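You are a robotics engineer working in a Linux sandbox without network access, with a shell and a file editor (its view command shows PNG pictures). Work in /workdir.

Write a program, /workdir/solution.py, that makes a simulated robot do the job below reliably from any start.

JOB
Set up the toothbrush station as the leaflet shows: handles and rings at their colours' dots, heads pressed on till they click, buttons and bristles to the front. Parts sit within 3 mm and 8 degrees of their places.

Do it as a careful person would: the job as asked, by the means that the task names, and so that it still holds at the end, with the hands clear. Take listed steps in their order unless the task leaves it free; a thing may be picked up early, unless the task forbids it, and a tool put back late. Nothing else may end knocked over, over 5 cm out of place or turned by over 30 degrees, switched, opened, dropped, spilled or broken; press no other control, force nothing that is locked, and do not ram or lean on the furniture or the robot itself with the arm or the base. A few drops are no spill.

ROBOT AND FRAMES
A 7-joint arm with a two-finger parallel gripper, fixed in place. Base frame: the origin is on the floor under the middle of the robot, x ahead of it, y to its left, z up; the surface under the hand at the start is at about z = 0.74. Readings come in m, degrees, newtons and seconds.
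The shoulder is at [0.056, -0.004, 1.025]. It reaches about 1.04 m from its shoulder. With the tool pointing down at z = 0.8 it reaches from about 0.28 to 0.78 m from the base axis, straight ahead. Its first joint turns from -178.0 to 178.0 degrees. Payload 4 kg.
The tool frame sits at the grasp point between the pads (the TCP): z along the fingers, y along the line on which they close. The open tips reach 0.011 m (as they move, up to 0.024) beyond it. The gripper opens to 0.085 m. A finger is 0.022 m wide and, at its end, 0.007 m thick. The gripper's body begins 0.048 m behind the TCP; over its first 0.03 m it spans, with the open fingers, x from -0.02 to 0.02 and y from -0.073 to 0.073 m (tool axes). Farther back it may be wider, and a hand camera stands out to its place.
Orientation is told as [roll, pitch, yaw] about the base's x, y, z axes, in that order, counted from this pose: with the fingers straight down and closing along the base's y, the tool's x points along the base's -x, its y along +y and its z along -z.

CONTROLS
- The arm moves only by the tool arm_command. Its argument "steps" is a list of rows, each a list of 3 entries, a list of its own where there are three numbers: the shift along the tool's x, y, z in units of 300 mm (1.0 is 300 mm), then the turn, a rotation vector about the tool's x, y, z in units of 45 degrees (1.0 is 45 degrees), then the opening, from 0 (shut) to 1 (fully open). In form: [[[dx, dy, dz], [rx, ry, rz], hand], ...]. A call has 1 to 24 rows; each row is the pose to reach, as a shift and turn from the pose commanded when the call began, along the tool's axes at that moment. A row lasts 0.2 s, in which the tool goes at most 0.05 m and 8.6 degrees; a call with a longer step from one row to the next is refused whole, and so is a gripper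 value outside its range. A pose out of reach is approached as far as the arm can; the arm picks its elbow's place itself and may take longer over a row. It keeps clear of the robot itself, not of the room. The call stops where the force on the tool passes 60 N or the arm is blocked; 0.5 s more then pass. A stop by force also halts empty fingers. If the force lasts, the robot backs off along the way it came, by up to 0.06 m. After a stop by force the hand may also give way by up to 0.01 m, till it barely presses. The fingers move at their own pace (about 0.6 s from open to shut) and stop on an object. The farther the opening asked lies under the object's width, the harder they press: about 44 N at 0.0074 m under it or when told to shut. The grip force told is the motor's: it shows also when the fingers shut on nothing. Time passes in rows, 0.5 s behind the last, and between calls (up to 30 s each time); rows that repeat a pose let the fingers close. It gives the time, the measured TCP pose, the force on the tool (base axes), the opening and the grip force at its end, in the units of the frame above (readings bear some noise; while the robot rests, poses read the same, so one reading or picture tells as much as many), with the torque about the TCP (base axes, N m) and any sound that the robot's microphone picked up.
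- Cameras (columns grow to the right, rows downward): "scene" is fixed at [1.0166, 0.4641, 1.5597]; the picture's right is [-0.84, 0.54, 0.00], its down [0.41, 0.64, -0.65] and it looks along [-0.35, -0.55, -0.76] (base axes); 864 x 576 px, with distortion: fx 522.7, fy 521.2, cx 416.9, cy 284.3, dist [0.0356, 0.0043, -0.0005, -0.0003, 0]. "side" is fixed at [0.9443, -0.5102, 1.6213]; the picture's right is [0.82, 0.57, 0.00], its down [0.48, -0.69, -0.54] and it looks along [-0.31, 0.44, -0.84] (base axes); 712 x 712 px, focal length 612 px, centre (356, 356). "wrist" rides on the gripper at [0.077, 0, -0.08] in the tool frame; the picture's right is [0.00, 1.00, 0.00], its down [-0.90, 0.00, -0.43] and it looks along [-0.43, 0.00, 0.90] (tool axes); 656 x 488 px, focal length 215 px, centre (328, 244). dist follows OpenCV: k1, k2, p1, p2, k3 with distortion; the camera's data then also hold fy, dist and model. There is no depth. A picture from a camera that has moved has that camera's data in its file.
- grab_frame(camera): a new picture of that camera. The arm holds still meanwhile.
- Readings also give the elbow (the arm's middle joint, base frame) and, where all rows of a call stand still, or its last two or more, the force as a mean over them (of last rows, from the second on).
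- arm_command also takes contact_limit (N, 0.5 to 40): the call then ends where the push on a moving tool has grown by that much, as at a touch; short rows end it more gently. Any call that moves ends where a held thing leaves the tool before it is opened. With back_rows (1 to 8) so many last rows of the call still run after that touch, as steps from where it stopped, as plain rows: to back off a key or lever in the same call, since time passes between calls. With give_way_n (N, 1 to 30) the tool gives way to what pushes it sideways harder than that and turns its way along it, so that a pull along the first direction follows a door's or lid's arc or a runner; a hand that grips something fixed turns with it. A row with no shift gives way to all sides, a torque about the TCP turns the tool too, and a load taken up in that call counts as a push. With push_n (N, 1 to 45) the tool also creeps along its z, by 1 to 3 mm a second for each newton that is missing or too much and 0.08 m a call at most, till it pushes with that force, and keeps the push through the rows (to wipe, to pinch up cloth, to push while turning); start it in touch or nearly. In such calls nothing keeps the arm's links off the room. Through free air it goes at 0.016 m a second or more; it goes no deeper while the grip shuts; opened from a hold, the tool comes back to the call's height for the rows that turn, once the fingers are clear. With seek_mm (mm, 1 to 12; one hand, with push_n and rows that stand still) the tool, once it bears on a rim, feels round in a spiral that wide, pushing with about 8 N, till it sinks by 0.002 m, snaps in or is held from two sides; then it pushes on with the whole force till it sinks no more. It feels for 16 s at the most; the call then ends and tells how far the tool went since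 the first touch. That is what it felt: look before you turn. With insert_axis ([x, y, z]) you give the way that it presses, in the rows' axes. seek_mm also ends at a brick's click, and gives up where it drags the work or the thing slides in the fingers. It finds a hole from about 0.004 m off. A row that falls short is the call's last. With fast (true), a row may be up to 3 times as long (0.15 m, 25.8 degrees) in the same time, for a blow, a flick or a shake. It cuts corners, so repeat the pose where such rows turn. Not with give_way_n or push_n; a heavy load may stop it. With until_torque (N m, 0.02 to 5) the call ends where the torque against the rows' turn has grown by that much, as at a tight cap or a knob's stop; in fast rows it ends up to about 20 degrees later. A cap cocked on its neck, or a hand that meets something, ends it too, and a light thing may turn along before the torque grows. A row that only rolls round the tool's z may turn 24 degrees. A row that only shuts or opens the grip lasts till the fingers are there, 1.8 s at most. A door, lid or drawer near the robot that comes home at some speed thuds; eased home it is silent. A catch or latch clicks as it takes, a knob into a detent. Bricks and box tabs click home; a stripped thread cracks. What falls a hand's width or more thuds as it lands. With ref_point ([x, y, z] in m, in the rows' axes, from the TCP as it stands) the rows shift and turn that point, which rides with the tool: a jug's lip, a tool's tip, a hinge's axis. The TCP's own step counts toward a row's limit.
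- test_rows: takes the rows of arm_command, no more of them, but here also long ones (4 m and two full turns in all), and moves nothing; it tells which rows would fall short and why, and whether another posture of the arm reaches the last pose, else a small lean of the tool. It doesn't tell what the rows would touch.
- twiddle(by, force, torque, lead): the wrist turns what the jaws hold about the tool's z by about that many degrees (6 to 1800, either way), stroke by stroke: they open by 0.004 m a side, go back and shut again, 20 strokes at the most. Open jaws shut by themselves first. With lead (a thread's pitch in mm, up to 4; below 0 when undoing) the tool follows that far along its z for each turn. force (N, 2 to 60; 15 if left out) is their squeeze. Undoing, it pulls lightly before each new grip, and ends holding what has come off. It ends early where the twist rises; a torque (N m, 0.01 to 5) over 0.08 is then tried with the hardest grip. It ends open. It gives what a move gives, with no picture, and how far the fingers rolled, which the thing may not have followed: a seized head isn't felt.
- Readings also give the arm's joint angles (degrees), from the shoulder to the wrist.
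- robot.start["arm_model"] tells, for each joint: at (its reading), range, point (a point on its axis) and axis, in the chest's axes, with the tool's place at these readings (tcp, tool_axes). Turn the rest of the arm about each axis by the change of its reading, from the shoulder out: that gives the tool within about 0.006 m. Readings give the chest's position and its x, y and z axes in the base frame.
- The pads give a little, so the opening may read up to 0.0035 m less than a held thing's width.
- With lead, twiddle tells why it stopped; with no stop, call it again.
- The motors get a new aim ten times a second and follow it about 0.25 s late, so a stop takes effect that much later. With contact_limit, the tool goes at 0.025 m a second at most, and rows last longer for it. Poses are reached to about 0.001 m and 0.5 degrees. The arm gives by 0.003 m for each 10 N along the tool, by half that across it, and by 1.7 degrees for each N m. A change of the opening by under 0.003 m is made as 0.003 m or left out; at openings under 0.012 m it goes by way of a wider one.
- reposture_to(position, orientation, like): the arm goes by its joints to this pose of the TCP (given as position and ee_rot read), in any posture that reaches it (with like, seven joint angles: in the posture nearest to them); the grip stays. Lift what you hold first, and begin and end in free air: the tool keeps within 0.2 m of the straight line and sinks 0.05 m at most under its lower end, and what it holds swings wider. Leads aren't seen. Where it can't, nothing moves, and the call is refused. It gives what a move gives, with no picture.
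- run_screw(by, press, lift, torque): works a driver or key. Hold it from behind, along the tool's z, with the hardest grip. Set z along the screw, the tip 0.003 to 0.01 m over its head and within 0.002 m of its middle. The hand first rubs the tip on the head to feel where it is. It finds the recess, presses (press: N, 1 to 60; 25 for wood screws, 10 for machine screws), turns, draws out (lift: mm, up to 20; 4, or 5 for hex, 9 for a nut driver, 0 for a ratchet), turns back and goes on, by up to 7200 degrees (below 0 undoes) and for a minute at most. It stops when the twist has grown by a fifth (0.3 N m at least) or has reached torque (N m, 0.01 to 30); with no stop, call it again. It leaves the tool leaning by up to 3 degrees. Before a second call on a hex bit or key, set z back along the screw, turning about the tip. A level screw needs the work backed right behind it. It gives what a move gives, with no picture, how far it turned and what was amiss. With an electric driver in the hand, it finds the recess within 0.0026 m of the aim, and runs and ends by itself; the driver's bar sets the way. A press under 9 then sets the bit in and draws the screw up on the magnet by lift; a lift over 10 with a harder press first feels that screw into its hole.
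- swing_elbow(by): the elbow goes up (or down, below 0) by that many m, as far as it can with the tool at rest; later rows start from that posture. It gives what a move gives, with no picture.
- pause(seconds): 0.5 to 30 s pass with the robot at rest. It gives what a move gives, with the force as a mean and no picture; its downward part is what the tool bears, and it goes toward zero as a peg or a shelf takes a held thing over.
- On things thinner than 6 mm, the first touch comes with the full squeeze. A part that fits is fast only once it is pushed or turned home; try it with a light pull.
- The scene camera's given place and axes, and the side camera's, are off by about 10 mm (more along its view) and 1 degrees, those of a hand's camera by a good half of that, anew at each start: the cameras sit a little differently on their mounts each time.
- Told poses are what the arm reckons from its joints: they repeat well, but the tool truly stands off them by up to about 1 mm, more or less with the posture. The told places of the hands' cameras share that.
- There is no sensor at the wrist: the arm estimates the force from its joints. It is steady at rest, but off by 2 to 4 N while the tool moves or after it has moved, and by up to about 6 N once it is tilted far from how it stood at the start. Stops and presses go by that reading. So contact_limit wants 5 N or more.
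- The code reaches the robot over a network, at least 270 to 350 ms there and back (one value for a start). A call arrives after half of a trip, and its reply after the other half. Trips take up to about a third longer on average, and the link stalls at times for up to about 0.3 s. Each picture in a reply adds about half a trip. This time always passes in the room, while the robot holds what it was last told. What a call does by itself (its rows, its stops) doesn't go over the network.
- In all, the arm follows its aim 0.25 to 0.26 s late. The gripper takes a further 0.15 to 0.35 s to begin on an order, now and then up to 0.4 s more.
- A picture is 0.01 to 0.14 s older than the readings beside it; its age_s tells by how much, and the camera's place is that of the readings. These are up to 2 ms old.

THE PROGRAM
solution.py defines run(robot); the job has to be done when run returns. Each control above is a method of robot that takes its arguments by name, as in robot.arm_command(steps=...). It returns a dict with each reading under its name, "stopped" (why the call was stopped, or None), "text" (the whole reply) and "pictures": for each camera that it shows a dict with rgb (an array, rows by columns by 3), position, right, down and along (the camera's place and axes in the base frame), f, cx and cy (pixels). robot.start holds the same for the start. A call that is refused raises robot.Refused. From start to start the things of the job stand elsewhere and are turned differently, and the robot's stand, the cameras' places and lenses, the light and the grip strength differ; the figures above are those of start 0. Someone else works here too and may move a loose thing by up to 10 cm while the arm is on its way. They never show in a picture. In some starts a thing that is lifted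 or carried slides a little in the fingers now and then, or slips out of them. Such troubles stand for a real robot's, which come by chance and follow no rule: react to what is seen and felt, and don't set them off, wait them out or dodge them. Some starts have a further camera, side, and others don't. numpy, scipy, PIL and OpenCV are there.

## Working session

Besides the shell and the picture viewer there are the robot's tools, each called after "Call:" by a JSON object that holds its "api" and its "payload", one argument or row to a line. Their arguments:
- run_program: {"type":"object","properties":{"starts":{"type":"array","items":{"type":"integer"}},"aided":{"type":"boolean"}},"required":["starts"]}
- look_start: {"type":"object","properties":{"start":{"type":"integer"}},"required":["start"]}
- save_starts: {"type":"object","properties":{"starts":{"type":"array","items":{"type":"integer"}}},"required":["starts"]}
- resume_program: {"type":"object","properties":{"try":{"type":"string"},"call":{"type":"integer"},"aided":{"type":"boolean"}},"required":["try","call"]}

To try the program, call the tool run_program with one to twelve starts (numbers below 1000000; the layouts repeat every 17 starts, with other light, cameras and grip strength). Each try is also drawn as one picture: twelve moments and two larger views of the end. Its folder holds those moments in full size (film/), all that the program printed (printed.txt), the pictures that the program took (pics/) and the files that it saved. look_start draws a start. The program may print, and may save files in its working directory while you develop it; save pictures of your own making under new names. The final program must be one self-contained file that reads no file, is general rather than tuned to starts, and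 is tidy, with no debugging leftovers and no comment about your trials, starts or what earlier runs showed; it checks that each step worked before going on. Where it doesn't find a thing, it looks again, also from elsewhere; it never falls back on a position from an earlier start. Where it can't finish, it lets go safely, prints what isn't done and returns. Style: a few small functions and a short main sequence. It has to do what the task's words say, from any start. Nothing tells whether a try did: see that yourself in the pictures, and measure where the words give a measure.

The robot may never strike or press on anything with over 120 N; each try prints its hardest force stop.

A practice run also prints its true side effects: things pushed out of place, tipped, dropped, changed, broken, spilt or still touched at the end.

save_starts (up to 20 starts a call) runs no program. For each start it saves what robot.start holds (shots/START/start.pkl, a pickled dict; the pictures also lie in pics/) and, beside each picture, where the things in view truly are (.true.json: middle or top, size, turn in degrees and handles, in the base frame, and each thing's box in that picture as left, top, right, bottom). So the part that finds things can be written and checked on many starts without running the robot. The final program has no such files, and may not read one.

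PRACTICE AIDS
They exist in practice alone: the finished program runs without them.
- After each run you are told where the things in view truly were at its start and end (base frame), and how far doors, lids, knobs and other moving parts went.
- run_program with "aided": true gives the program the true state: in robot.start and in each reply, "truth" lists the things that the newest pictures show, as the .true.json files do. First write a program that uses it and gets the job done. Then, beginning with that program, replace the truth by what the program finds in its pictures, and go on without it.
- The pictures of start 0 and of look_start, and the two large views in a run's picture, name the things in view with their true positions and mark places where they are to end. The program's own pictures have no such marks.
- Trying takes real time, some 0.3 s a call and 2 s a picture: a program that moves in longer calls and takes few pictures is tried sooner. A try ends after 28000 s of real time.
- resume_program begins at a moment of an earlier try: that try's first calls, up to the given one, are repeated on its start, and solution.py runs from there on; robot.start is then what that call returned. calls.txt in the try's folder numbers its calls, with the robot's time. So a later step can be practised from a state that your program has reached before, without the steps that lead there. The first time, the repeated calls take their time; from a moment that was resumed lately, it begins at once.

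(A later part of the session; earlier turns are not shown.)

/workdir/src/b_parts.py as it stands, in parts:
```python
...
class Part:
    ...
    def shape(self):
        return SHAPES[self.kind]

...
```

Call:
{"api": "run_program", "payload": {
  "starts": [400,401,402,403,404,405,406,407,408]
}}

```text
start 400: the program ran to its end; ended at 923 s after 561 calls; force stops 0; side effects: none; picture: runs/031_start400/film.png
truly, at the start (base frame, m): drip cup middle [0.635, -0.261, 0.766], turned 90.0 degrees; teal brush handle middle [0.51, -0.133, 0.829], turned 90.0 degrees; teal marker ring middle [0.647, 0.393, 0.752], turned -163.0 degrees; drip cup middle [0.596, -0.182, 0.766], turned -87.0 degrees; pink brush handle middle [0.51, -0.261, 0.829], turned 90.0 degrees; pink marker ring middle [0.655, 0.501, 0.752], turned 90.0 degrees; drip cup middle [0.672, -0.103, 0.766], turned -115.0 degrees; blue brush handle middle [0.51, -0.069, 0.829], turned 90.0 degrees; blue marker ring middle [0.636, 0.316, 0.752], turned -102.0 degrees; drip cup middle [0.687, -0.255, 0.766], turned -93.0 degrees; yellow brush handle middle [0.51, -0.197, 0.829], turned 90.0 degrees; yellow marker ring middle [0.64, 0.44, 0.752], turned -87.0 degrees; mint toothpaste tube middle [0.509, 0.409, 0.811], turned -23.0 degrees; sand timer middle [0.495, 0.455, 0.79], turned 90.0 degrees; brush head middle [0.577, 0.309, 0.784], turned 90.0 degrees; brush head middle [0.577, 0.373, 0.784], turned 90.0 degrees
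truly, at the end (base frame, m): drip cup middle [0.543, 0.148, 0.764], turned 150.0 degrees; teal brush handle middle [0.542, 0.036, 0.831], turned 89.0 degrees; teal marker ring middle [0.542, 0.036, 0.889], turned 117.0 degrees; drip cup middle [0.542, 0.092, 0.764], turned -27.0 degrees; pink brush handle middle [0.541, 0.092, 0.831], turned 90.0 degrees; pink marker ring middle [0.541, 0.092, 0.889], turned 60.0 degrees; drip cup middle [0.543, 0.036, 0.764], turned -104.0 degrees; blue brush handle middle [0.543, 0.148, 0.831], turned 89.0 degrees; blue marker ring middle [0.543, 0.149, 0.889], turned -82.0 degrees; drip cup middle [0.543, 0.204, 0.764], turned -33.0 degrees; yellow brush handle middle [0.544, 0.204, 0.831], turned 90.0 degrees; yellow marker ring middle [0.544, 0.204, 0.889], turned -78.0 degrees; mint toothpaste tube middle [0.604, 0.063, 0.809], turned 90.0 degrees; sand timer middle [0.604, 0.176, 0.788], turned 40.0 degrees; brush head middle [0.544, 0.036, 0.93], turned 90.0 degrees; brush head middle [0.544, 0.092, 0.93], turned 90.0 degrees
The toothbrush station is set up.

start 401: the program ran to its end; ended at 972 s after 551 calls; force stops 0; side effects: none; picture: runs/031_start401/film.png
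truly, at the start (base frame, m): drip cup middle [0.671, -0.206, 0.766], turned 150.0 degrees; teal brush handle middle [0.56, -0.283, 0.829], turned 90.0 degrees; teal marker ring middle [0.709, 0.234, 0.752], turned 89.0 degrees; drip cup middle [0.733, -0.338, 0.766], turned -96.0 degrees; pink brush handle middle [0.56, -0.411, 0.829], turned 90.0 degrees; pink marker ring middle [0.712, 0.362, 0.752], turned 89.0 degrees; drip cup middle [0.621, -0.362, 0.766], turned 117.0 degrees; blue brush handle middle [0.56, -0.219, 0.829], turned 90.0 degrees; blue marker ring middle [0.708, 0.17, 0.752], turned 89.0 degrees; drip cup middle [0.614, -0.294, 0.766], turned -114.0 degrees; yellow brush handle middle [0.56, -0.347, 0.829], turned 90.0 degrees; yellow marker ring middle [0.71, 0.298, 0.752], turned 89.0 degrees; mint toothpaste tube middle [0.573, 0.247, 0.811], turned -65.0 degrees; sand timer middle [0.565, 0.351, 0.79], turned -78.0 degrees; brush head middle [0.63, 0.172, 0.784], turned 89.0 degrees; brush head middle [0.632, 0.236, 0.784], turned 89.0 degrees
truly, at the end (base frame, m): drip cup middle [0.592, -0.114, 0.764], turned 158.0 degrees; teal brush handle middle [0.591, -0.114, 0.831], turned 90.0 degrees; teal marker ring middle [0.591, -0.113, 0.889], turned 59.0 degrees; drip cup middle [0.593, 0.053, 0.764], turned -26.0 degrees; pink brush handle middle [0.591, -0.057, 0.831], turned 90.0 degrees; pink marker ring middle [0.591, -0.057, 0.889], turned 50.0 degrees; drip cup middle [0.592, -0.057, 0.764], turned 48.0 degrees; blue brush handle middle [0.592, -0.001, 0.831], turned 90.0 degrees; blue marker ring middle [0.592, -0.001, 0.889], turned 77.0 degrees; drip cup middle [0.592, -0.001, 0.764], turned 176.0 degrees; yellow brush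 handle middle [0.592, 0.053, 0.831], turned 91.0 degrees; yellow marker ring middle [0.593, 0.053, 0.889], turned 82.0 degrees; mint toothpaste tube middle [0.655, -0.086, 0.809], turned 89.0 degrees; sand timer middle [0.654, 0.026, 0.788], turned -108.0 degrees; brush head middle [0.594, -0.114, 0.93], turned 89.0 degrees; brush head middle [0.594, -0.057, 0.93], turned 89.0 degrees
Setback with the cup: things are not where they were seen.
The toothbrush station is set up.

start 402: the program ran to its end; ended at 899 s after 552 calls; force stops 0; side effects: none; picture: runs/031_start402/film.png
truly, at the start (base frame, m): drip cup middle [0.596, -0.259, 0.766], turned -95.0 degrees; teal brush handle middle [0.547, -0.322, 0.829], turned 90.0 degrees; teal marker ring middle [0.657, 0.179, 0.752], turned 165.0 degrees; drip cup middle [0.671, -0.387, 0.766], turned 90.0 degrees; pink brush handle middle [0.546, -0.45, 0.829], turned 90.0 degrees; pink marker ring middle [0.661, 0.289, 0.752], turned 89.0 degrees; drip cup middle [0.604, -0.422, 0.766], turned 6.0 degrees; blue brush handle middle [0.547, -0.258, 0.829], turned 90.0 degrees; blue marker ring middle [0.659, 0.097, 0.752], turned 89.0 degrees; drip cup middle [0.619, -0.369, 0.766], turned 170.0 degrees; yellow brush handle middle [0.546, -0.386, 0.829], turned 90.0 degrees; yellow marker ring middle [0.661, 0.225, 0.752], turned 89.0 degrees; mint toothpaste tube middle [0.521, 0.167, 0.811], turned 84.0 degrees; sand timer middle [0.524, 0.22, 0.79], turned 139.0 degrees; brush head middle [0.582, 0.097, 0.784], turned 89.0 degrees; brush head middle [0.582, 0.161, 0.784], turned 89.0 degrees
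truly, at the end (base frame, m): drip cup middle [0.543, -0.052, 0.764], turned -135.0 degrees; teal brush handle middle [0.543, -0.164, 0.831], turned 90.0 degrees; teal marker ring middle [0.543, -0.164, 0.889], turned 63.0 degrees; drip cup middle [0.543, -0.108, 0.764], turned 79.0 degrees; pink brush handle middle [0.542, -0.107, 0.831], turned 90.0 degrees; pink marker ring middle [0.542, -0.107, 0.889], turned 49.0 degrees; drip cup middle [0.543, 0.004, 0.764], turned 56.0 degrees; blue brush handle middle [0.542, -0.052, 0.831], turned 91.0 degrees; blue marker ring middle [0.542, -0.052, 0.889], turned 67.0 degrees; drip cup middle [0.543, -0.165, 0.764], turned 119.0 degrees; yellow brush handle middle [0.542, 0.003, 0.831], turned 90.0 degrees; yellow marker ring middle [0.543, 0.003, 0.889], turned 70.0 degrees; mint toothpaste tube middle [0.604, -0.136, 0.809], turned -91.0 degrees; sand timer middle [0.604, -0.023, 0.788], turned 79.0 degrees; brush head middle [0.545, -0.164, 0.93], turned 90.0 degrees; brush head middle [0.545, -0.107, 0.93], turned 89.0 degrees
The toothbrush station is set up.

start 403: the program ran to its end; ended at 1004 s after 587 calls; force stops 0; side effects: none; picture: runs/031_start403/film.png
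truly, at the start (base frame, m): drip cup middle [0.233, -0.65, 0.766], turned 30.0 degrees; teal brush handle middle [0.267, -0.525, 0.829], turned 45.0 degrees; teal marker ring middle [0.727, -0.27, 0.752], turned 45.0 degrees; drip cup middle [0.318, -0.701, 0.766], turned -133.0 degrees; pink brush handle middle [0.176, -0.616, 0.829], turned 45.0 degrees; pink marker ring middle [0.817, -0.179, 0.752], turned 45.0 degrees; drip cup middle [0.384, -0.628, 0.766], turned 147.0 degrees; blue brush handle middle [0.312, -0.48, 0.829], turned 45.0 degrees; blue marker ring middle [0.661, -0.309, 0.752], turned -104.0 degrees; drip cup middle [0.432, -0.599, 0.766], turned -49.0 degrees; yellow brush handle middle [0.222, -0.571, 0.829], turned 45.0 degrees; yellow marker ring middle [0.755, -0.229, 0.752], turned 149.0 degrees; mint toothpaste tube middle [0.638, -0.14, 0.811], turned -50.0 degrees; sand timer middle [0.722, -0.112, 0.79], turned -152.0 degrees; brush head middle [0.627, -0.26, 0.784], turned 45.0 degrees; brush head middle [0.672, -0.215, 0.784], turned 45.0 degrees
truly, at the end (base frame, m): drip cup middle [0.41, -0.43, 0.764], turned 49.0 degrees; teal brush handle middle [0.41, -0.429, 0.831], turned 45.0 degrees; teal marker ring middle [0.41, -0.43, 0.889], turned 17.0 degrees; drip cup middle [0.529, -0.311, 0.764], turned -74.0 degrees; pink brush handle middle [0.45, -0.39, 0.831], turned 45.0 degrees; pink marker ring middle [0.45, -0.39, 0.889], turned 17.0 degrees; drip cup middle [0.449, -0.389, 0.764], turned 167.0 degrees; blue brush handle middle [0.49, -0.35, 0.831], turned 46.0 degrees; blue marker ring middle [0.49, -0.351, 0.889], turned -113.0 degrees; drip cup middle [0.49, -0.35, 0.764], turned 1.0 degrees; yellow brush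 handle middle [0.528, -0.311, 0.831], turned 45.0 degrees; yellow marker ring middle [0.528, -0.311, 0.889], turned 117.0 degrees; mint toothpaste tube middle [0.473, -0.452, 0.809], turned -136.0 degrees; sand timer middle [0.552, -0.372, 0.788], turned 168.0 degrees; brush head middle [0.412, -0.431, 0.93], turned 45.0 degrees; brush head middle [0.451, -0.391, 0.93], turned 46.0 degrees
Setback with the cup: the arm stopped on its way (stopped in row 6: the held thing left the tool; the commanded pose is now the measured one).
The toothbrush station is set up.

start 404: the program ran to its end; ended at 973 s after 584 calls; force stops 0; side effects: none; picture: runs/031_start404/film.png
truly, at the start (base frame, m): drip cup middle [0.688, -0.443, 0.766], turned -95.0 degrees; teal brush handle middle [0.529, -0.325, 0.829], turned 88.0 degrees; teal marker ring middle [0.662, 0.182, 0.752], turned 90.0 degrees; drip cup middle [0.577, -0.334, 0.766], turned 84.0 degrees; pink brush handle middle [0.524, -0.453, 0.829], turned 88.0 degrees; pink marker ring middle [0.645, 0.307, 0.752], turned 102.0 degrees; drip cup middle [0.586, -0.393, 0.766], turned -40.0 degrees; blue brush handle middle [0.531, -0.261, 0.829], turned 88.0 degrees; blue marker ring middle [0.647, 0.136, 0.752], turned -123.0 degrees; drip cup middle [0.685, -0.289, 0.766], turned -19.0 degrees; yellow brush handle middle [0.526, -0.389, 0.829], turned 88.0 degrees; yellow marker ring middle [0.662, 0.246, 0.752], turned 90.0 degrees; mint toothpaste tube middle [0.502, 0.165, 0.811], turned 90.0 degrees; sand timer middle [0.506, 0.107, 0.79], turned 88.0 degrees; brush head middle [0.584, 0.118, 0.784], turned 90.0 degrees; brush head middle [0.584, 0.182, 0.784], turned 90.0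 degrees
truly, at the end (base frame, m): drip cup middle [0.542, 0.004, 0.764], turned -15.0 degrees; teal brush handle middle [0.543, -0.164, 0.831], turned 90.0 degrees; teal marker ring middle [0.543, -0.164, 0.889], turned 51.0 degrees; drip cup middle [0.544, -0.052, 0.764], turned -157.0 degrees; pink brush handle middle [0.541, -0.108, 0.831], turned 90.0 degrees; pink marker ring middle [0.541, -0.107, 0.889], turned 63.0 degrees; drip cup middle [0.544, -0.164, 0.764], turned -21.0 degrees; blue brush handle middle [0.544, -0.051, 0.831], turned 90.0 degrees; blue marker ring middle [0.544, -0.051, 0.889], turned -114.0 degrees; drip cup middle [0.542, -0.108, 0.764], turned -38.0 degrees; yellow brush handle middle [0.542, 0.005, 0.831], turned 91.0 degrees; yellow marker ring middle [0.542, 0.005, 0.889], turned 72.0 degrees; mint toothpaste tube middle [0.605, -0.136, 0.809], turned -91.0 degrees; sand timer middle [0.605, -0.023, 0.788], turned 28.0 degrees; brush head middle [0.545, -0.164, 0.93], turned 90.0 degrees; brush head middle [0.544, -0.108, 0.93], turned 90.0 degrees
Setback with the pink handle: the fingers are empty.
The toothbrush station is set up.

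start 405: the program ran to its end; ended at 921 s after 534 calls; force stops 0; side effects: none; picture: runs/031_start405/film.png
truly, at the start (base frame, m): drip cup middle [0.622, -0.306, 0.766], turned -1.0 degrees; teal brush handle middle [0.56, -0.233, 0.829], turned 90.0 degrees; teal marker ring middle [0.705, 0.273, 0.752], turned 90.0 degrees; drip cup middle [0.731, -0.355, 0.766], turned 9.0 degrees; pink brush handle middle [0.56, -0.361, 0.829], turned 90.0 degrees; pink marker ring middle [0.721, 0.413, 0.752], turned 162.0 degrees; drip cup middle [0.622, -0.167, 0.766], turned 93.0 degrees; blue brush handle middle [0.56, -0.169, 0.829], turned 90.0 degrees; blue marker ring middle [0.705, 0.209, 0.752], turned 90.0 degrees; drip cup middle [0.727, -0.195, 0.766], turned -12.0 degrees; yellow brush handle middle [0.56, -0.297, 0.829], turned 90.0 degrees; yellow marker ring middle [0.705, 0.337, 0.752], turned 90.0 degrees; mint toothpaste tube middle [0.562, 0.292, 0.811], turned 120.0 degrees; sand timer middle [0.545, 0.355, 0.79], turned 90.0 degrees; brush head middle [0.627, 0.209, 0.784], turned 90.0 degrees; brush head middle [0.627, 0.273, 0.784], turned 90.0 degrees
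truly, at the end (base frame, m): drip cup middle [0.592, 0.048, 0.764], turned 10.0 degrees; teal brush handle middle [0.592, -0.064, 0.831], turned 90.0 degrees; teal marker ring middle [0.592, -0.064, 0.889], turned 61.0 degrees; drip cup middle [0.593, 0.104, 0.764], turned 79.0 degrees; pink brush handle middle [0.591, -0.008, 0.831], turned 90.0 degrees; pink marker ring middle [0.592, -0.008, 0.889], turned 138.0 degrees; drip cup middle [0.593, -0.064, 0.764], turned 122.0 degrees; blue brush handle middle [0.591, 0.048, 0.831], turned 91.0 degrees; blue marker ring middle [0.592, 0.048, 0.889], turned 70.0 degrees; drip cup middle [0.592, -0.008, 0.764], turned -30.0 degrees; yellow brush handle middle [0.592, 0.104, 0.831], turned 91.0 degrees; yellow marker ring middle [0.592, 0.104, 0.889], turned 72.0 degrees; mint toothpaste tube middle [0.654, -0.036, 0.809], turned -90.0 degrees; sand timer middle [0.654, 0.076, 0.788], turned 50.0 degrees; brush head middle [0.595, -0.064, 0.93], turned 90.0 degrees; brush head middle [0.594, -0.008, 0.93], turned 90.0 degrees
The toothbrush station is set up.

start 406: the program ran to its end; ended at 844 s after 535 calls; force stops 0; side effects: none; picture: runs/031_start406/film.png
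truly, at the start (base frame, m): drip cup middle [0.729, -0.448, 0.766], turned 28.0 degrees; teal brush handle middle [0.585, -0.32, 0.829], turned 81.0 degrees; teal marker ring middle [0.718, 0.174, 0.752], turned 92.0 degrees; drip cup middle [0.704, -0.359, 0.766], turned 24.0 degrees; pink brush handle middle [0.564, -0.446, 0.829], turned 81.0 degrees; pink marker ring middle [0.713, 0.302, 0.752], turned 92.0 degrees; drip cup middle [0.632, -0.361, 0.766], turned -88.0 degrees; blue brush handle middle [0.595, -0.257, 0.829], turned 81.0 degrees; blue marker ring middle [0.703, 0.13, 0.752], turned -159.0 degrees; drip cup middle [0.719, -0.277, 0.766], turned 81.0 degrees; yellow brush handle middle [0.575, -0.383, 0.829], turned 81.0 degrees; yellow marker ring middle [0.716, 0.238, 0.752], turned 92.0 degrees; mint toothpaste tube middle [0.588, 0.107, 0.811], turned 27.0 degrees; sand timer middle [0.576, 0.22, 0.79], turned 160.0 degrees; brush head middle [0.643, 0.108, 0.784], turned 92.0 degrees; brush head middle [0.64, 0.171, 0.784], turned 92.0 degrees
truly, at the end (base frame, m): drip cup middle [0.593, -0.052, 0.764], turned 18.0 degrees; teal brush handle middle [0.594, -0.165, 0.831], turned 90.0 degrees; teal marker ring middle [0.594, -0.165, 0.889], turned 52.0 degrees; drip cup middle [0.594, -0.108, 0.764], turned 13.0 degrees; pink brush handle middle [0.594, -0.107, 0.831], turned 90.0 degrees; pink marker ring middle [0.594, -0.108, 0.889], turned 63.0 degrees; drip cup middle [0.593, 0.004, 0.764], turned -38.0 degrees; blue brush handle middle [0.592, -0.053, 0.831], turned 91.0 degrees; blue marker ring middle [0.592, -0.052, 0.889], turned -150.0 degrees; drip cup middle [0.593, -0.164, 0.764], turned 82.0 degrees; yellow brush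 handle middle [0.592, 0.005, 0.831], turned 91.0 degrees; yellow marker ring middle [0.592, 0.004, 0.889], turned 73.0 degrees; mint toothpaste tube middle [0.654, -0.135, 0.809], turned -90.0 degrees; sand timer middle [0.655, -0.024, 0.788], turned 140.0 degrees; brush head middle [0.597, -0.165, 0.93], turned 90.0 degrees; brush head middle [0.596, -0.107, 0.93], turned 90.0 degrees
The toothbrush station is set up.

start 407: the program ran to its end; ended at 891 s after 561 calls; force stops 0; side effects: none; picture: runs/031_start407/film.png
truly, at the start (base frame, m): drip cup middle [0.685, -0.361, 0.766], turned 90.0 degrees; teal brush handle middle [0.56, -0.233, 0.829], turned 90.0 degrees; teal marker ring middle [0.71, 0.26, 0.752], turned 90.0 degrees; drip cup middle [0.627, -0.366, 0.766], turned 78.0 degrees; pink brush handle middle [0.56, -0.361, 0.829], turned 90.0 degrees; pink marker ring middle [0.711, 0.388, 0.752], turned 90.0 degrees; drip cup middle [0.625, -0.156, 0.766], turned -18.0 degrees; blue brush handle middle [0.56, -0.169, 0.829], turned 90.0 degrees; blue marker ring middle [0.71, 0.196, 0.752], turned 90.0 degrees; drip cup middle [0.732, -0.303, 0.766], turned 24.0 degrees; yellow brush handle middle [0.56, -0.297, 0.829], turned 90.0 degrees; yellow marker ring middle [0.717, 0.311, 0.752], turned 23.0 degrees; mint toothpaste tube middle [0.529, 0.322, 0.811], turned 173.0 degrees; sand timer middle [0.583, 0.354, 0.79], turned 9.0 degrees; brush head middle [0.632, 0.196, 0.784], turned 90.0 degrees; brush head middle [0.632, 0.26, 0.784], turned 90.0 degrees
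truly, at the end (base frame, m): drip cup middle [0.594, 0.048, 0.764], turned 159.0 degrees; teal brush handle middle [0.593, -0.064, 0.831], turned 90.0 degrees; teal marker ring middle [0.593, -0.064, 0.889], turned 60.0 degrees; drip cup middle [0.593, -0.008, 0.764], turned 79.0 degrees; pink brush handle middle [0.592, -0.008, 0.831], turned 91.0 degrees; pink marker ring middle [0.592, -0.009, 0.889], turned 61.0 degrees; drip cup middle [0.593, -0.064, 0.764], turned -7.0 degrees; blue brush handle middle [0.593, 0.047, 0.831], turned 91.0 degrees; blue marker ring middle [0.593, 0.047, 0.889], turned 71.0 degrees; drip cup middle [0.593, 0.103, 0.764], turned 85.0 degrees; yellow brush handle middle [0.594, 0.104, 0.831], turned 90.0 degrees; yellow marker ring middle [0.594, 0.103, 0.889], turned 65.0 degrees; mint toothpaste tube middle [0.655, -0.036, 0.809], turned 90.0 degrees; sand timer middle [0.654, 0.076, 0.788], turned -21.0 degrees; brush head middle [0.595, -0.064, 0.93], turned 89.0 degrees; brush head middle [0.594, -0.008, 0.93], turned 89.0 degrees
The toothbrush station is set up.

start 408: the program ran to its end; ended at 881 s after 546 calls; force stops 0; side effects: none; picture: runs/031_start408/film.png
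truly, at the start (base frame, m): drip cup middle [0.633, -0.423, 0.766], turned -92.0 degrees; teal brush handle middle [0.582, -0.278, 0.829], turned 85.0 degrees; teal marker ring middle [0.705, 0.223, 0.752], turned 90.0 degrees; drip cup middle [0.692, -0.413, 0.766], turned 24.0 degrees; pink brush handle middle [0.571, -0.405, 0.829], turned 85.0 degrees; pink marker ring middle [0.705, 0.351, 0.752], turned 90.0 degrees; drip cup middle [0.659, -0.276, 0.766], turned -177.0 degrees; blue brush handle middle [0.587, -0.214, 0.829], turned 85.0 degrees; blue marker ring middle [0.705, 0.159, 0.752], turned 90.0 degrees; drip cup middle [0.665, -0.351, 0.766], turned -8.0 degrees; yellow brush handle middle [0.577, -0.342, 0.829], turned 85.0 degrees; yellow marker ring middle [0.712, 0.3, 0.752], turned -65.0 degrees; mint toothpaste tube middle [0.562, 0.174, 0.811], turned 128.0 degrees; sand timer middle [0.572, 0.321, 0.79], turned 134.0 degrees; brush head middle [0.627, 0.159, 0.784], turned 90.0 degrees; brush head middle [0.627, 0.223, 0.784], turned 90.0 degrees
truly, at the end (base frame, m): drip cup middle [0.592, 0.053, 0.764], turned 8.0 degrees; teal brush handle middle [0.593, -0.115, 0.831], turned 90.0 degrees; teal marker ring middle [0.593, -0.115, 0.889], turned 61.0 degrees; drip cup middle [0.593, -0.002, 0.764], turned 95.0 degrees; pink brush handle middle [0.593, -0.058, 0.831], turned 89.0 degrees; pink marker ring middle [0.593, -0.058, 0.889], turned 50.0 degrees; drip cup middle [0.593, -0.114, 0.764], turned -157.0 degrees; blue brush handle middle [0.594, -0.002, 0.831], turned 89.0 degrees; blue marker ring middle [0.594, -0.002, 0.889], turned 78.0 degrees; drip cup middle [0.594, -0.058, 0.764], turned -18.0 degrees; yellow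 brush handle middle [0.591, 0.053, 0.831], turned 90.0 degrees; yellow marker ring middle [0.592, 0.053, 0.889], turned -97.0 degrees; mint toothpaste tube middle [0.655, -0.086, 0.809], turned 90.0 degrees; sand timer middle [0.655, 0.026, 0.788], turned 104.0 degrees; brush head middle [0.595, -0.115, 0.93], turned 90.0 degrees; brush head middle [0.595, -0.058, 0.93], turned 90.0 degrees
The toothbrush station is set up.
```

```bash
cd /workdir && cp solution.py solution_031.py && cp -r src src_031 && ls runs/031_start400 runs/031_start400/film; ls runs/031_start400/pics | tail -5; cat dev/sheet.py; cat dev/pic.py
```

```text
runs/031_start400:
calls.txt
film
film.png
pics
printed.txt
solution.py

runs/031_start400/film:
00_0s.png
01_32s.png
02_69s.png
03_125s.png
04_178s.png
05_224s.png
06_312s.png
07_389s.png
08_533s.png
09_657s.png
10_858s.png
11_923s.png
596_wrist.png
598_wrist.json
598_wrist.png
608_wrist.json
608_wrist.png
import sys,cv2,numpy as np
# sheet.py out cols crop(x0,y0,x1,y1|-) scale files...
out,cols,crop,sc=sys.argv[1],int(sys.argv[2]),sys.argv[3],float(sys.argv[4]); ims=[]
for f in sys.argv[5:]:
    im=cv2.imread(f)
    if crop!='-':
        a=list(map(int,crop.split(','))); im=im[a[1]:a[3],a[0]:a[2]]
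    im=cv2.resize(im,None,fx=sc,fy=sc,interpolation=cv2.INTER_CUBIC if sc>1 else cv2.INTER_AREA)
    cv2.putText(im,f.split('/')[-1][:3]+' '+f.split('/')[1][-7:],(3,14),0,0.45,(0,0,255),1); ims.append(im)
while len(ims)%cols: ims.append(ims[0]*0)
cv2.imwrite(out,np.vstack([np.hstack(ims[i:i+cols]) for i in range(0,len(ims),cols)]))
import sys,glob,cv2,numpy as np
# pic.py cols crop scale run:idx ...   (idx = p number in log.txt)
cols,crop,sc=int(sys.argv[1]),sys.argv[2],float(sys.argv[3]); ims=[]
for a in sys.argv[4:]:
    r,ids=a.split(':'); fs=[f for f in sorted(glob.glob(f'/workdir/runs/{r}/pics/*.png'),key=lambda f:int(f.split('/')[-1].split('_')[0])) if '/000_' not in f]
    for i in ids.split(','):
        im=cv2.imread(fs[int(i)-1] if int(i)>0 else fs[int(i)])
        if crop!='-':
            c=list(map(int,crop.split(','))); im=im[c[1]:c[3],c[0]:c[2]]
        else: im=cv2.resize(im,(656,488))
        im=cv2.resize(im,None,fx=sc,fy=sc,interpolation=cv2.INTER_CUBIC if sc>1 else cv2.INTER_AREA)
        cv2.putText(im,r[-7:]+' p'+i,(3,14),0,0.45,(0,0,255),1); ims.append(im)
while len(ims)%cols: ims.append(ims[0]*0)
cv2.imwrite('/workdir/v/a.png',np.vstack([np.hstack(ims[i:i+cols]) for i in range(0,len(ims),cols)]))
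```

View /workdir/runs/031_start403/film.png

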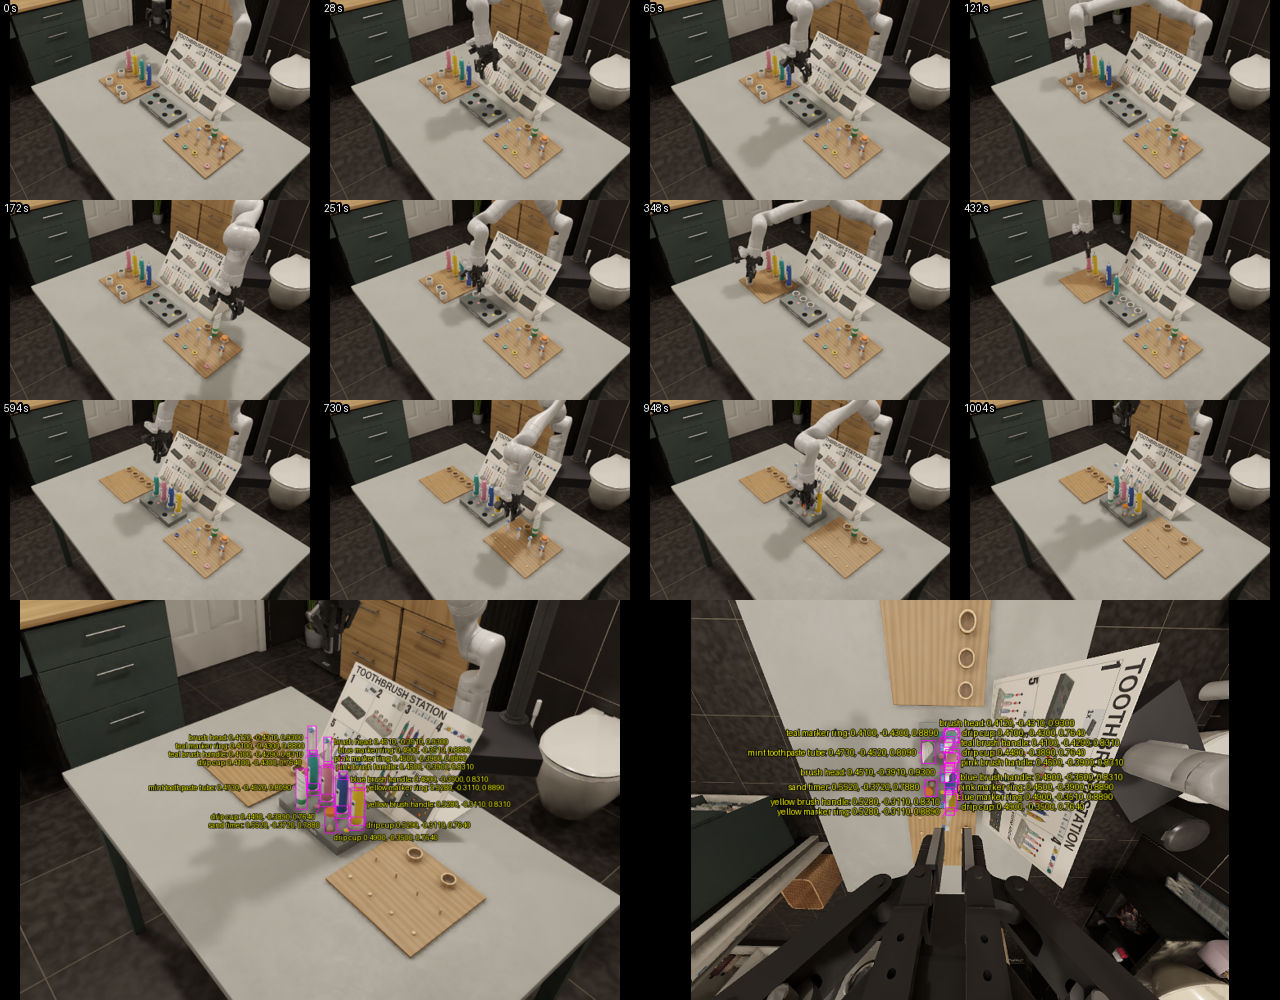

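```bash
cd /workdir && python3 dev/pic.py 3 - 0.7 031_start400:-1,-2,-3 031_start403:-1,-2,-3; ls runs/031_start400/pics/*.png | tail -8; tail -30 runs/031_start400/calls.txt | cut -c1-200
```

```text
runs/031_start400/pics/554_wrist.png
runs/031_start400/pics/572_wrist.png
runs/031_start400/pics/574_wrist.png
runs/031_start400/pics/579_wrist.png
runs/031_start400/pics/583_wrist.png
runs/031_start400/pics/596_wrist.png
runs/031_start400/pics/598_wrist.png
runs/031_start400/pics/608_wrist.png
532 876.1 s arm_command
533 877.6 s arm_command
534 878.0 s grab_frame
535 879.6 s arm_command
536 880.8 s arm_command
537 882.1 s arm_command
538 883.3 s arm_command
539 884.6 s arm_command
540 886.5 s arm_command
541 887.8 s arm_command
542 889.2 s arm_command
543 891.3 s arm_command
544 893.7 s arm_command
545 898.0 s arm_command
546 900.1 s arm_command
547 900.5 s grab_frame
548 902.2 s arm_command
549 902.5 s grab_frame
550 904.4 s arm_command
551 905.6 s arm_command
552 906.9 s arm_command
553 908.2 s arm_command
554 909.4 s arm_command
555 913.0 s arm_command
556 914.4 s arm_command
557 916.2 s arm_command
558 916.6 s grab_frame
559 918.7 s pause
560 920.6 s arm_command
561 923.0 s arm_command
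```

View /workdir/v/a.png

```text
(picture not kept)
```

```bash
cd /workdir && sed -n 1130,1501p solution.py
```

```text
def route(start, goal, balls, room):
    """The corners of a way that goes up, across as low as is clear, and down."""
    for height in np.arange(max(start[2], goal[2]), 1250, 15):
        over = [np.r_[pose[:2], height, pose[3:]] for pose in (start, goal)]
        across = [drawn_in(pose) for pose in over[:1] + between(*over, 20)]
        if room.gaps(carried(across, balls)).min() > 14:
            return [end for begin, end in zip([start] + over, over + [goal]) if np.abs(end - begin).max() > 0.5]
    raise Trouble("no clear way")


# ---------------------------------------------------------------- the robot at the station

# The hand's poses in the base's frame, as (x, y, z, pitch, yaw).
BASE_LOOKS = ((0, 0, 190, 15, 80), (0, 0, 190, 0, 30), (0, 0, 190, 15, -80), (0, 0, 190, 0, -30),
              (10, 0, 100, 0, 0), (40, 0, 110, -18, 0), (20, 0, 120, 22, 0))
SURVEY_SPOTS = ((130, -150), (130, -260), (130, -400), (10, -400), (10, -260), (60, 0),
                (130, 150), (130, 260), (130, 400), (10, 400), (10, 260))
SURVEY_HEIGHT = 200.0


class Bench:
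    """The arm, with what is known about the base and the parts."""

    def __init__(self, robot):
        self.robot, self.arm = robot, Arm(robot)
        self.mount, self.base, self.leaflet, self.colours = np.zeros(6), None, None, ()
        self.loose, self.placed, self.snags = [], [], []
        self.held, self.origin = None, None  # a part posed in the hand's frame, and the pose it was taken from
        self.survey_shifts = cycle((0, 30, -30))

    def over_base(self, x, y, z, pitch=0.0, yaw=0.0):
        return drawn_in(np.r_[to_world(self.base, [x, y, z]), 0, pitch, self.base[5] + yaw])

    def balls(self):
        balls = hand_balls(round(max(self.arm.width, self.arm.opening)))
        return balls if self.held is None else np.vstack([balls, part_balls(self.held)])

    def room(self, *without):
        parts = [part for part in self.loose + self.placed + self.snags if part not in without]
        return Room(self.base, self.leaflet, parts)

    def travel(self, goal):
        self.arm.move(*route(self.arm.pose, goal, self.balls(), self.room()))

    def start_over(self):
        """Rises, and brings the arm high over the base in its working posture."""
        self.arm.withdraw()
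        self.arm.unfold(self.over_base(0, 0, 400))

    def look(self, pose=None):
        if pose is not None:
            self.travel(pose)
        picture = self.robot.grab_frame(camera="wrist")["pictures"]["wrist"]
        return View(picture, self.arm.pose, self.arm.width, self.mount)


def first_views(bench):
    """Pictures in which to search for the base: those of the fixed cameras, then from the hand all around."""
    yield from (View(picture) for camera, picture in bench.robot.start["pictures"].items() if camera != "wrist")
    for heading in (0, -45, 45, -20, 20):
        bench.arm.unfold(chain(spin(heading), upright([540, 0, SAFE_HEIGHT - 20])))
        yield bench.look()


def study_base(bench):
    """Settles the poses of base, leaflet and wrist camera from close by; returns whether that worked."""
    bench.leaflet = chain(bench.base, upright([-80, 0, 0]), LEAFLET_STANCE)
    bench.start_over()
    for height in (400, 190):
        views = [bench.look(bench.over_base(20, 0, height))]
        bench.base = find_base(views[0])
        if bench.base is None:
            return False
    views += [bench.look(bench.over_base(*spot)) for spot in BASE_LOOKS]
    bench.base, share = fit_base(views, bench.base, (0, 1, 2, 3, 4, 5, 6, 7, 8, 11), (12, 12, 8, 5, 3, 2, 1.5, 1.5))
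    bench.mount, bench.colours = views[0].mount, read_dots(views, bench.base)
    bench.leaflet, leaflet_share = find_leaflet(views, bench.base)
    return share > 0.7 and leaflet_share > 0.6


def locate_base(bench):
    bench.arm.withdraw()
    for view in first_views(bench):
        bench.base, bench.mount = find_base(view), np.zeros(6)
        with suppress(Trouble):
            if bench.base is not None and study_base(bench):
                return
        bench.arm.withdraw()
    raise Trouble("the base is not found")


def survey_pose(bench, x, y):
    """The lowest pose over a spot from which to look without coming near what is already set up."""
    poses = [bench.over_base(x, y, z) for z in np.arange(SURVEY_HEIGHT, 400, 20)]
    return poses[np.argmax(bench.room().gaps(carried(poses, bench.balls())) > 20)]


def survey(bench, steps):
    """Finds the steps' parts. While one is missing, looks again from elsewhere, also for parts that have fallen."""
    def missing():
        return wanted - Counter(part.name for part in bench.loose)

    wanted = Counter(part.name for part in steps)
    bench.arm.grip(FULL_OPENING)
    for again in range(3):
        shift = next(bench.survey_shifts)
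        views = [bench.look(survey_pose(bench, x + shift, y + shift)) for x, y in SURVEY_SPOTS]
        bench.loose = find_parts(views, bench.base, wanted)
        for kind, colour in missing().elements() if again else ():
            bench.loose += find_stray(views, bench.room(), kind, colour)
        if not missing():
            return
    if steps[0].name in missing() and bench.origin is not None:
        bench.loose.append(replace(steps[0]))  # it may have slipped home; the next look and grip will tell


# ---------------------------------------------------------------- taking and seating a part

NUDGES = ((0, 0), (1.3, 0), (-1.3, 0), (0, 1.3), (0, -1.3), (2.8, 0), (-2.8, 0))


def above(hand, part, width):
    """The hand's pose, raised until the fingertips are well over the part's top."""
    return raised(hand, skin(part)[:, 2].max() + 25 - to_world(hand, [0, 0, tip_height(width)])[2])


def choose(bench, wanted, parts):
    """The plan for that one of the parts which is easiest to bring to the seat."""
    under = [part for part in bench.placed if apart(part.seat, wanted.seat) < 5]
    plans = [plan_grip(part, wanted.seat, bench.room(part, *under)) for part in parts]
    plan = min(plans, key=lambda plan: plan.cost, default=Plan())
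    if plan.part is None:
        raise Trouble("there is no room to grip it" if parts else "it is not found")
    return plan


def has_gone(view, part, parts):
    """Whether the view has a clear sight of the part's place and shows it empty."""
    sight = np.c_[np.linspace(view.eye, to_world(part.pose, [0, 0, part.shape.height / 2]), 40), np.full(40, 6)]
    clear = gaps_to_parts(sight[None], [other for other in parts if other is not part])[0] > 0
    return part.kind != "peg" and clear and nearest_views([view], part) and fit_part([view], part)[1] < FAINTEST


def look_before_taking(bench, plan, wary):
    """The part as it shows from over it. If wary, also makes sure that its neighbours are in their places."""
    part = plan.part
    view = bench.look(above(plan.take, part, plan.width))
    seen, share = fit_part([view], part, (0, 1, 6) if part.stands else (0, 1))
    neighbours = [other for other in bench.loose if wary and apart(other.pose, part.pose) < 180]
    if share < FAINTEST or any(has_gone(view, other, bench.loose) for other in neighbours):
        raise Trouble("things are not where they were seen")
    return seen


def take_part(bench, plan, wary):
    """Grips the plan's part where it is seen now, and lifts it."""
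    arm = bench.arm
    arm.opening = plan.width + plan.play
    seen = look_before_taking(bench, plan, wary)
    hand = facing_out(chain(seen.pose, inverse(plan.part.pose), plan.take))
    arm.align(raised(above(hand, seen, plan.width), -20))
    arm.lower(hand[2])
    if arm.pose[2] > hand[2] + 2.5:
        tips = to_world(arm.pose, [(0, side * (arm.width / 2 + 4), tip_height(arm.width)) for side in (1, -1)])
        bench.snags += [Part("peg", "", upright(tip)) for tip in tips]
        raise Trouble("something is in the fingers' way")
    arm.align(hand)
    arm.grip(0)
    if abs(arm.width - plan.width) > (3 if seen.stands else 7):
        raise Trouble("the fingers did not close on it properly")
    bench.loose.remove(plan.part)
    bench.held = replace(seen, pose=chain(inverse(arm.pose), seen.pose) * [1, 0, 1, 1, 1, 1])
    bench.origin = seen.pose
    arm.rise(arm.pose[2] + 25, step=6)


def seat_in_sight(bench, views, wanted):
    """Where the part has to go in fact: on the handle as it was seen to stand, or in the hole as it shows now."""
    for part in bench.placed:
        if part.kind == "handle" and apart(part.seat, wanted.seat) < 5:
            return np.r_[part.pose[:2], wanted.seat[2:]]
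    base, share = fit_base(views, bench.base, (6, 7), (4, 2.5, 1.5, 1.5))
    return wanted.seat + (base - bench.base if share > 0.5 else 0)


def hand_pose_for(held, place, hand):
    """The hand's pose that stands the held part on the place, turning the least from the given pose."""
    yaw, period = chain(hand, held.pose)[5], held.shape.period
    return chain(upright(place[:3], yaw + (wrap(place[5] - yaw, period) if period else 0)), inverse(held.pose))


def aim_at_seat(bench, wanted, hand):
    """Looks at the held part and its seat; returns the hand's pose that brings the part home."""
    views = [bench.look(raised(hand, wanted.shape.entry + height)) for height in (60, 22)]
    held, share = fit_held(views, bench.held)
    if share > 0.5:
        bench.held = held
    return hand_pose_for(bench.held, seat_in_sight(bench, views, wanted), hand)


def insert(arm, home, entry, slack, nudges):
    """Feels the held part into its place with light pushes; returns whether it got to within the slack."""
    for nudge in nudges:
        arm.align(shifted(home, *nudge, entry + 3))
        before = np.inf
        while arm.pose[2] < before - 0.5:
            before = arm.pose[2]
            arm.lower(home[2] - 3, 2.5)
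            if arm.pose[2] < home[2] + slack:
                return True
        arm.rise(home[2] + entry + 3, step=6)
    return False


def snap_on(arm):
    """Presses the held head down, harder each time, until it clicks."""
    for force in (20, 27, 34, 40):
        arm.lower(arm.pose[2] - 30, 1.3, force)
        if any(sound in str(arm.reply.get("heard")) for sound in ("snap", "click")):
            return
    raise Trouble("it does not click")


def put_part(bench, wanted, hand):
    arm, shape = bench.arm, wanted.shape
    for extra, nudges in ((0, NUDGES[:1]), (0, NUDGES), (1, NUDGES[:1]), (2, NUDGES)):
        home = aim_at_seat(bench, wanted, hand)
        if insert(arm, home, shape.entry, shape.slack + extra, nudges):
            break
    else:
        raise Trouble("it does not go in")
    if wanted.kind == "head":
        snap_on(arm)
    arm.grip(shape.width + PUTTING_PLAY)
    bench.held = None
    arm.move(above(home, wanted, shape.width), step=12)


def inspect(bench, wanted):
    """The part as it stands at its seat, and whether it sits right. In doubt, looks from the side as well."""
    views, over = [bench.look()], bench.arm.pose
    for free in ((0, 1), (0, 1, 2)):
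        part, share = fit_standing(views, wanted, free)
        shift = np.linalg.norm(part.pose[:3] - wanted.seat[:3])
        turn = abs(wrap(part.pose[5] - wanted.seat[5], wanted.shape.period or 360))
        if share > FAINTEST and shift < 2.8 and turn < (8 if wanted.kind == "head" else 5):
            return part, True
        if len(views) == 1:
            views += [bench.look(shifted(over, 0, y, 30)) for y in (-45, 45)]
    if share < FAINTEST:
        raise Trouble("it is not seen on its seat")
    return part, False


def install(bench, wanted, wary):
    """Brings a part to its seat, and sets it again if it does not sit right. One that is on the base goes first."""
    parts = [part for part in bench.loose if part.name == wanted.name]
    parts = [part for part in parts if on_base(part.pose, bench.base)] or parts
    for _ in range(3):
        plan = choose(bench, wanted, parts)
        take_part(bench, plan, wary)
        put_part(bench, wanted, plan.put)
        part, right = inspect(bench, wanted)
        if right:
            bench.placed.append(part)
            return
        parts = [part]
        bench.loose.append(part)
    raise Trouble("it does not sit right")


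# ---------------------------------------------------------------- after a mishap

def roll_out(bench, plan):
    """Rolls a lying part a little way under the fingertips."""
    arm = bench.arm
    arm.grip(SLIT)
    bench.travel(raised(plan.take, 15))
    arm.align(raised(plan.take, 6))
    arm.lower(plan.take[2] - 10, 1.5, 5)
    arm.follow(between(arm.pose, arm.pose + plan.put - plan.take, 1.5), push_n=6)
    arm.rise(arm.pose[2] + 20, step=6)


def stand_up(bench, plan):
    """Picks up a fallen part and sets it on the table in front of the base, upright if the arm can."""
    arm, part = bench.arm, plan.part
    take_part(bench, plan, wary=False)
    bench.travel(raised(plan.put, 60))
    arm.move(raised(plan.put, 12), step=12)
    arm.lower(plan.put[2] - 8, 2.0, 5)
    standing, bench.held = replace(part, pose=chain(arm.pose, bench.held.pose)), None
    arm.grip(WIDE_OPENING)
    arm.move(above(arm.pose, standing, WIDE_OPENING), step=12)
    bench.loose.append(standing)


def rescue(bench, part):
    """Does the next thing that helps a fallen part back on its foot."""
    for planner, action in ((plan_standing_up, stand_up), (plan_rolling, roll_out)):
        plan = planner(part, bench.room(part))
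        if plan.part is not None:
            return action(bench, plan)
    raise Trouble(f"there is no room to pick up the fallen {part}")


def set_down(bench):
    """Puts the held part back where it was taken from or, failing that, on whatever is below it."""
    hand = facing_out(chain(bench.origin, inverse(bench.held.pose)))
    with suppress(Trouble):
        bench.travel(raised(hand, 30))
        if insert(bench.arm, hand, 20, 3, NUDGES + NUDGES[:1]):
            return
    with suppress(Trouble):
        bench.arm.lower(hand[2] - 10)


def free_hand(bench):
    """Sets down whatever the hand still holds, lets go and rises."""
    arm = bench.arm
    arm.settle()
    if bench.held is not None and not arm.is_empty():
        set_down(bench)
    bench.held = None
    if arm.opening == 0:
        arm.grip(arm.width + PUTTING_PLAY)
    arm.rise(max(arm.pose[2], TABLE_HEIGHT + 260), step=20)


# ---------------------------------------------------------------- the job

def leaflet_steps(bench):
    """The parts on their seats, in the leaflet's order."""
    spots = [(kind, colour if kind in ("handle", "ring") else "", 0, y)
             for kind in ("cup", "handle", "ring", "head") for y, colour in zip(SLOTS, bench.colours)]
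    spots += [(kind, "", x, y) for kind, (x, y, _) in FRONT_HOLES.items()]
    seats = [chain(bench.base, upright([x, y, SHAPES[kind].level - HOLE_DEPTH])) for kind, _, x, y in spots]
    return [Part(kind, colour, seat, seat) for (kind, colour, _, _), seat in zip(spots, seats)]


def carry_out(bench, steps):
    """Does the first of the steps. After a mishap, looks everything over, stands up what fell and starts anew."""
    for attempt in range(9):
        try:
            if attempt:
                free_hand(bench)
                bench.start_over()
                survey(bench, steps)
            fallen = [part for part in bench.loose if not part.stands]
            if not fallen:
                return install(bench, steps[0], wary=attempt == 0)
            rescue(bench, fallen[attempt % len(fallen)])
        except Trouble as trouble:
            print(f"Setback with the {steps[0]}: {trouble}.")
    raise Trouble(f"the {steps[0]} could not be put in place")


def run(robot):
    bench, steps = Bench(robot), []
    try:
        locate_base(bench)
        steps = leaflet_steps(bench)
        survey(bench, steps)
        while steps:
            carry_out(bench, steps)
            steps.pop(0)
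        print("The toothbrush station is set up.")
    except Trouble as trouble:
        print(f"Stopping, as {trouble}. Not in place: {', '.join(map(str, steps)) or 'all parts'}.")
    with suppress(Trouble):
        free_hand(bench)
        bench.arm.withdraw()
```

```bash
cd /workdir && cat > dev/ends.py <<'EOF'
import sys,glob,cv2,numpy as np
# ends.py RUNPREFIX -> v/a.png : the station in each try's last film frame
ims=[]
for d in sorted(glob.glob(f'/workdir/runs/{sys.argv[1]}_*')):
    fs=sorted(glob.glob(d+'/film/*.png')); im=cv2.imread(fs[-1]); 
    hsv=cv2.cvtColor(im,cv2.COLOR_BGR2HSV).astype(int)
    first=cv2.imread(fs[0]).astype(int)
    ch=np.abs(im.astype(int)-first).sum(-1)>90
    m=((hsv[...,0]>105)&(hsv[...,0]<125)&(hsv[...,1]>140)&(hsv[...,2]>60)&ch).astype(np.uint8)
    n,l,s,c=cv2.connectedComponentsWithStats(m); k=1+np.argmax(s[1:,4]); x,y=c[k].astype(int)
    h=im.shape[0]/576
    pad=cv2.copyMakeBorder(im,300,300,300,300,0); r=int(85*h)
    crop=pad[300+y-int(r*1.1):300+y+int(r*.75),300+x-int(r*1.1):300+x+int(r*.8)]
    crop=cv2.resize(crop,(460,448),interpolation=cv2.INTER_CUBIC)
    cv2.putText(crop,d[-8:],(3,14),0,0.5,(0,0,255),1); ims.append(crop)
print(im.shape)
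while len(ims)%3: ims.append(ims[0]*0)
cv2.imwrite('/workdir/v/a.png',np.vstack([np.hstack(ims[i:i+3]) for i in range(0,len(ims),3)]))
EOF
python3 dev/ends.py 031
```

```text
(400, 640, 3)
```

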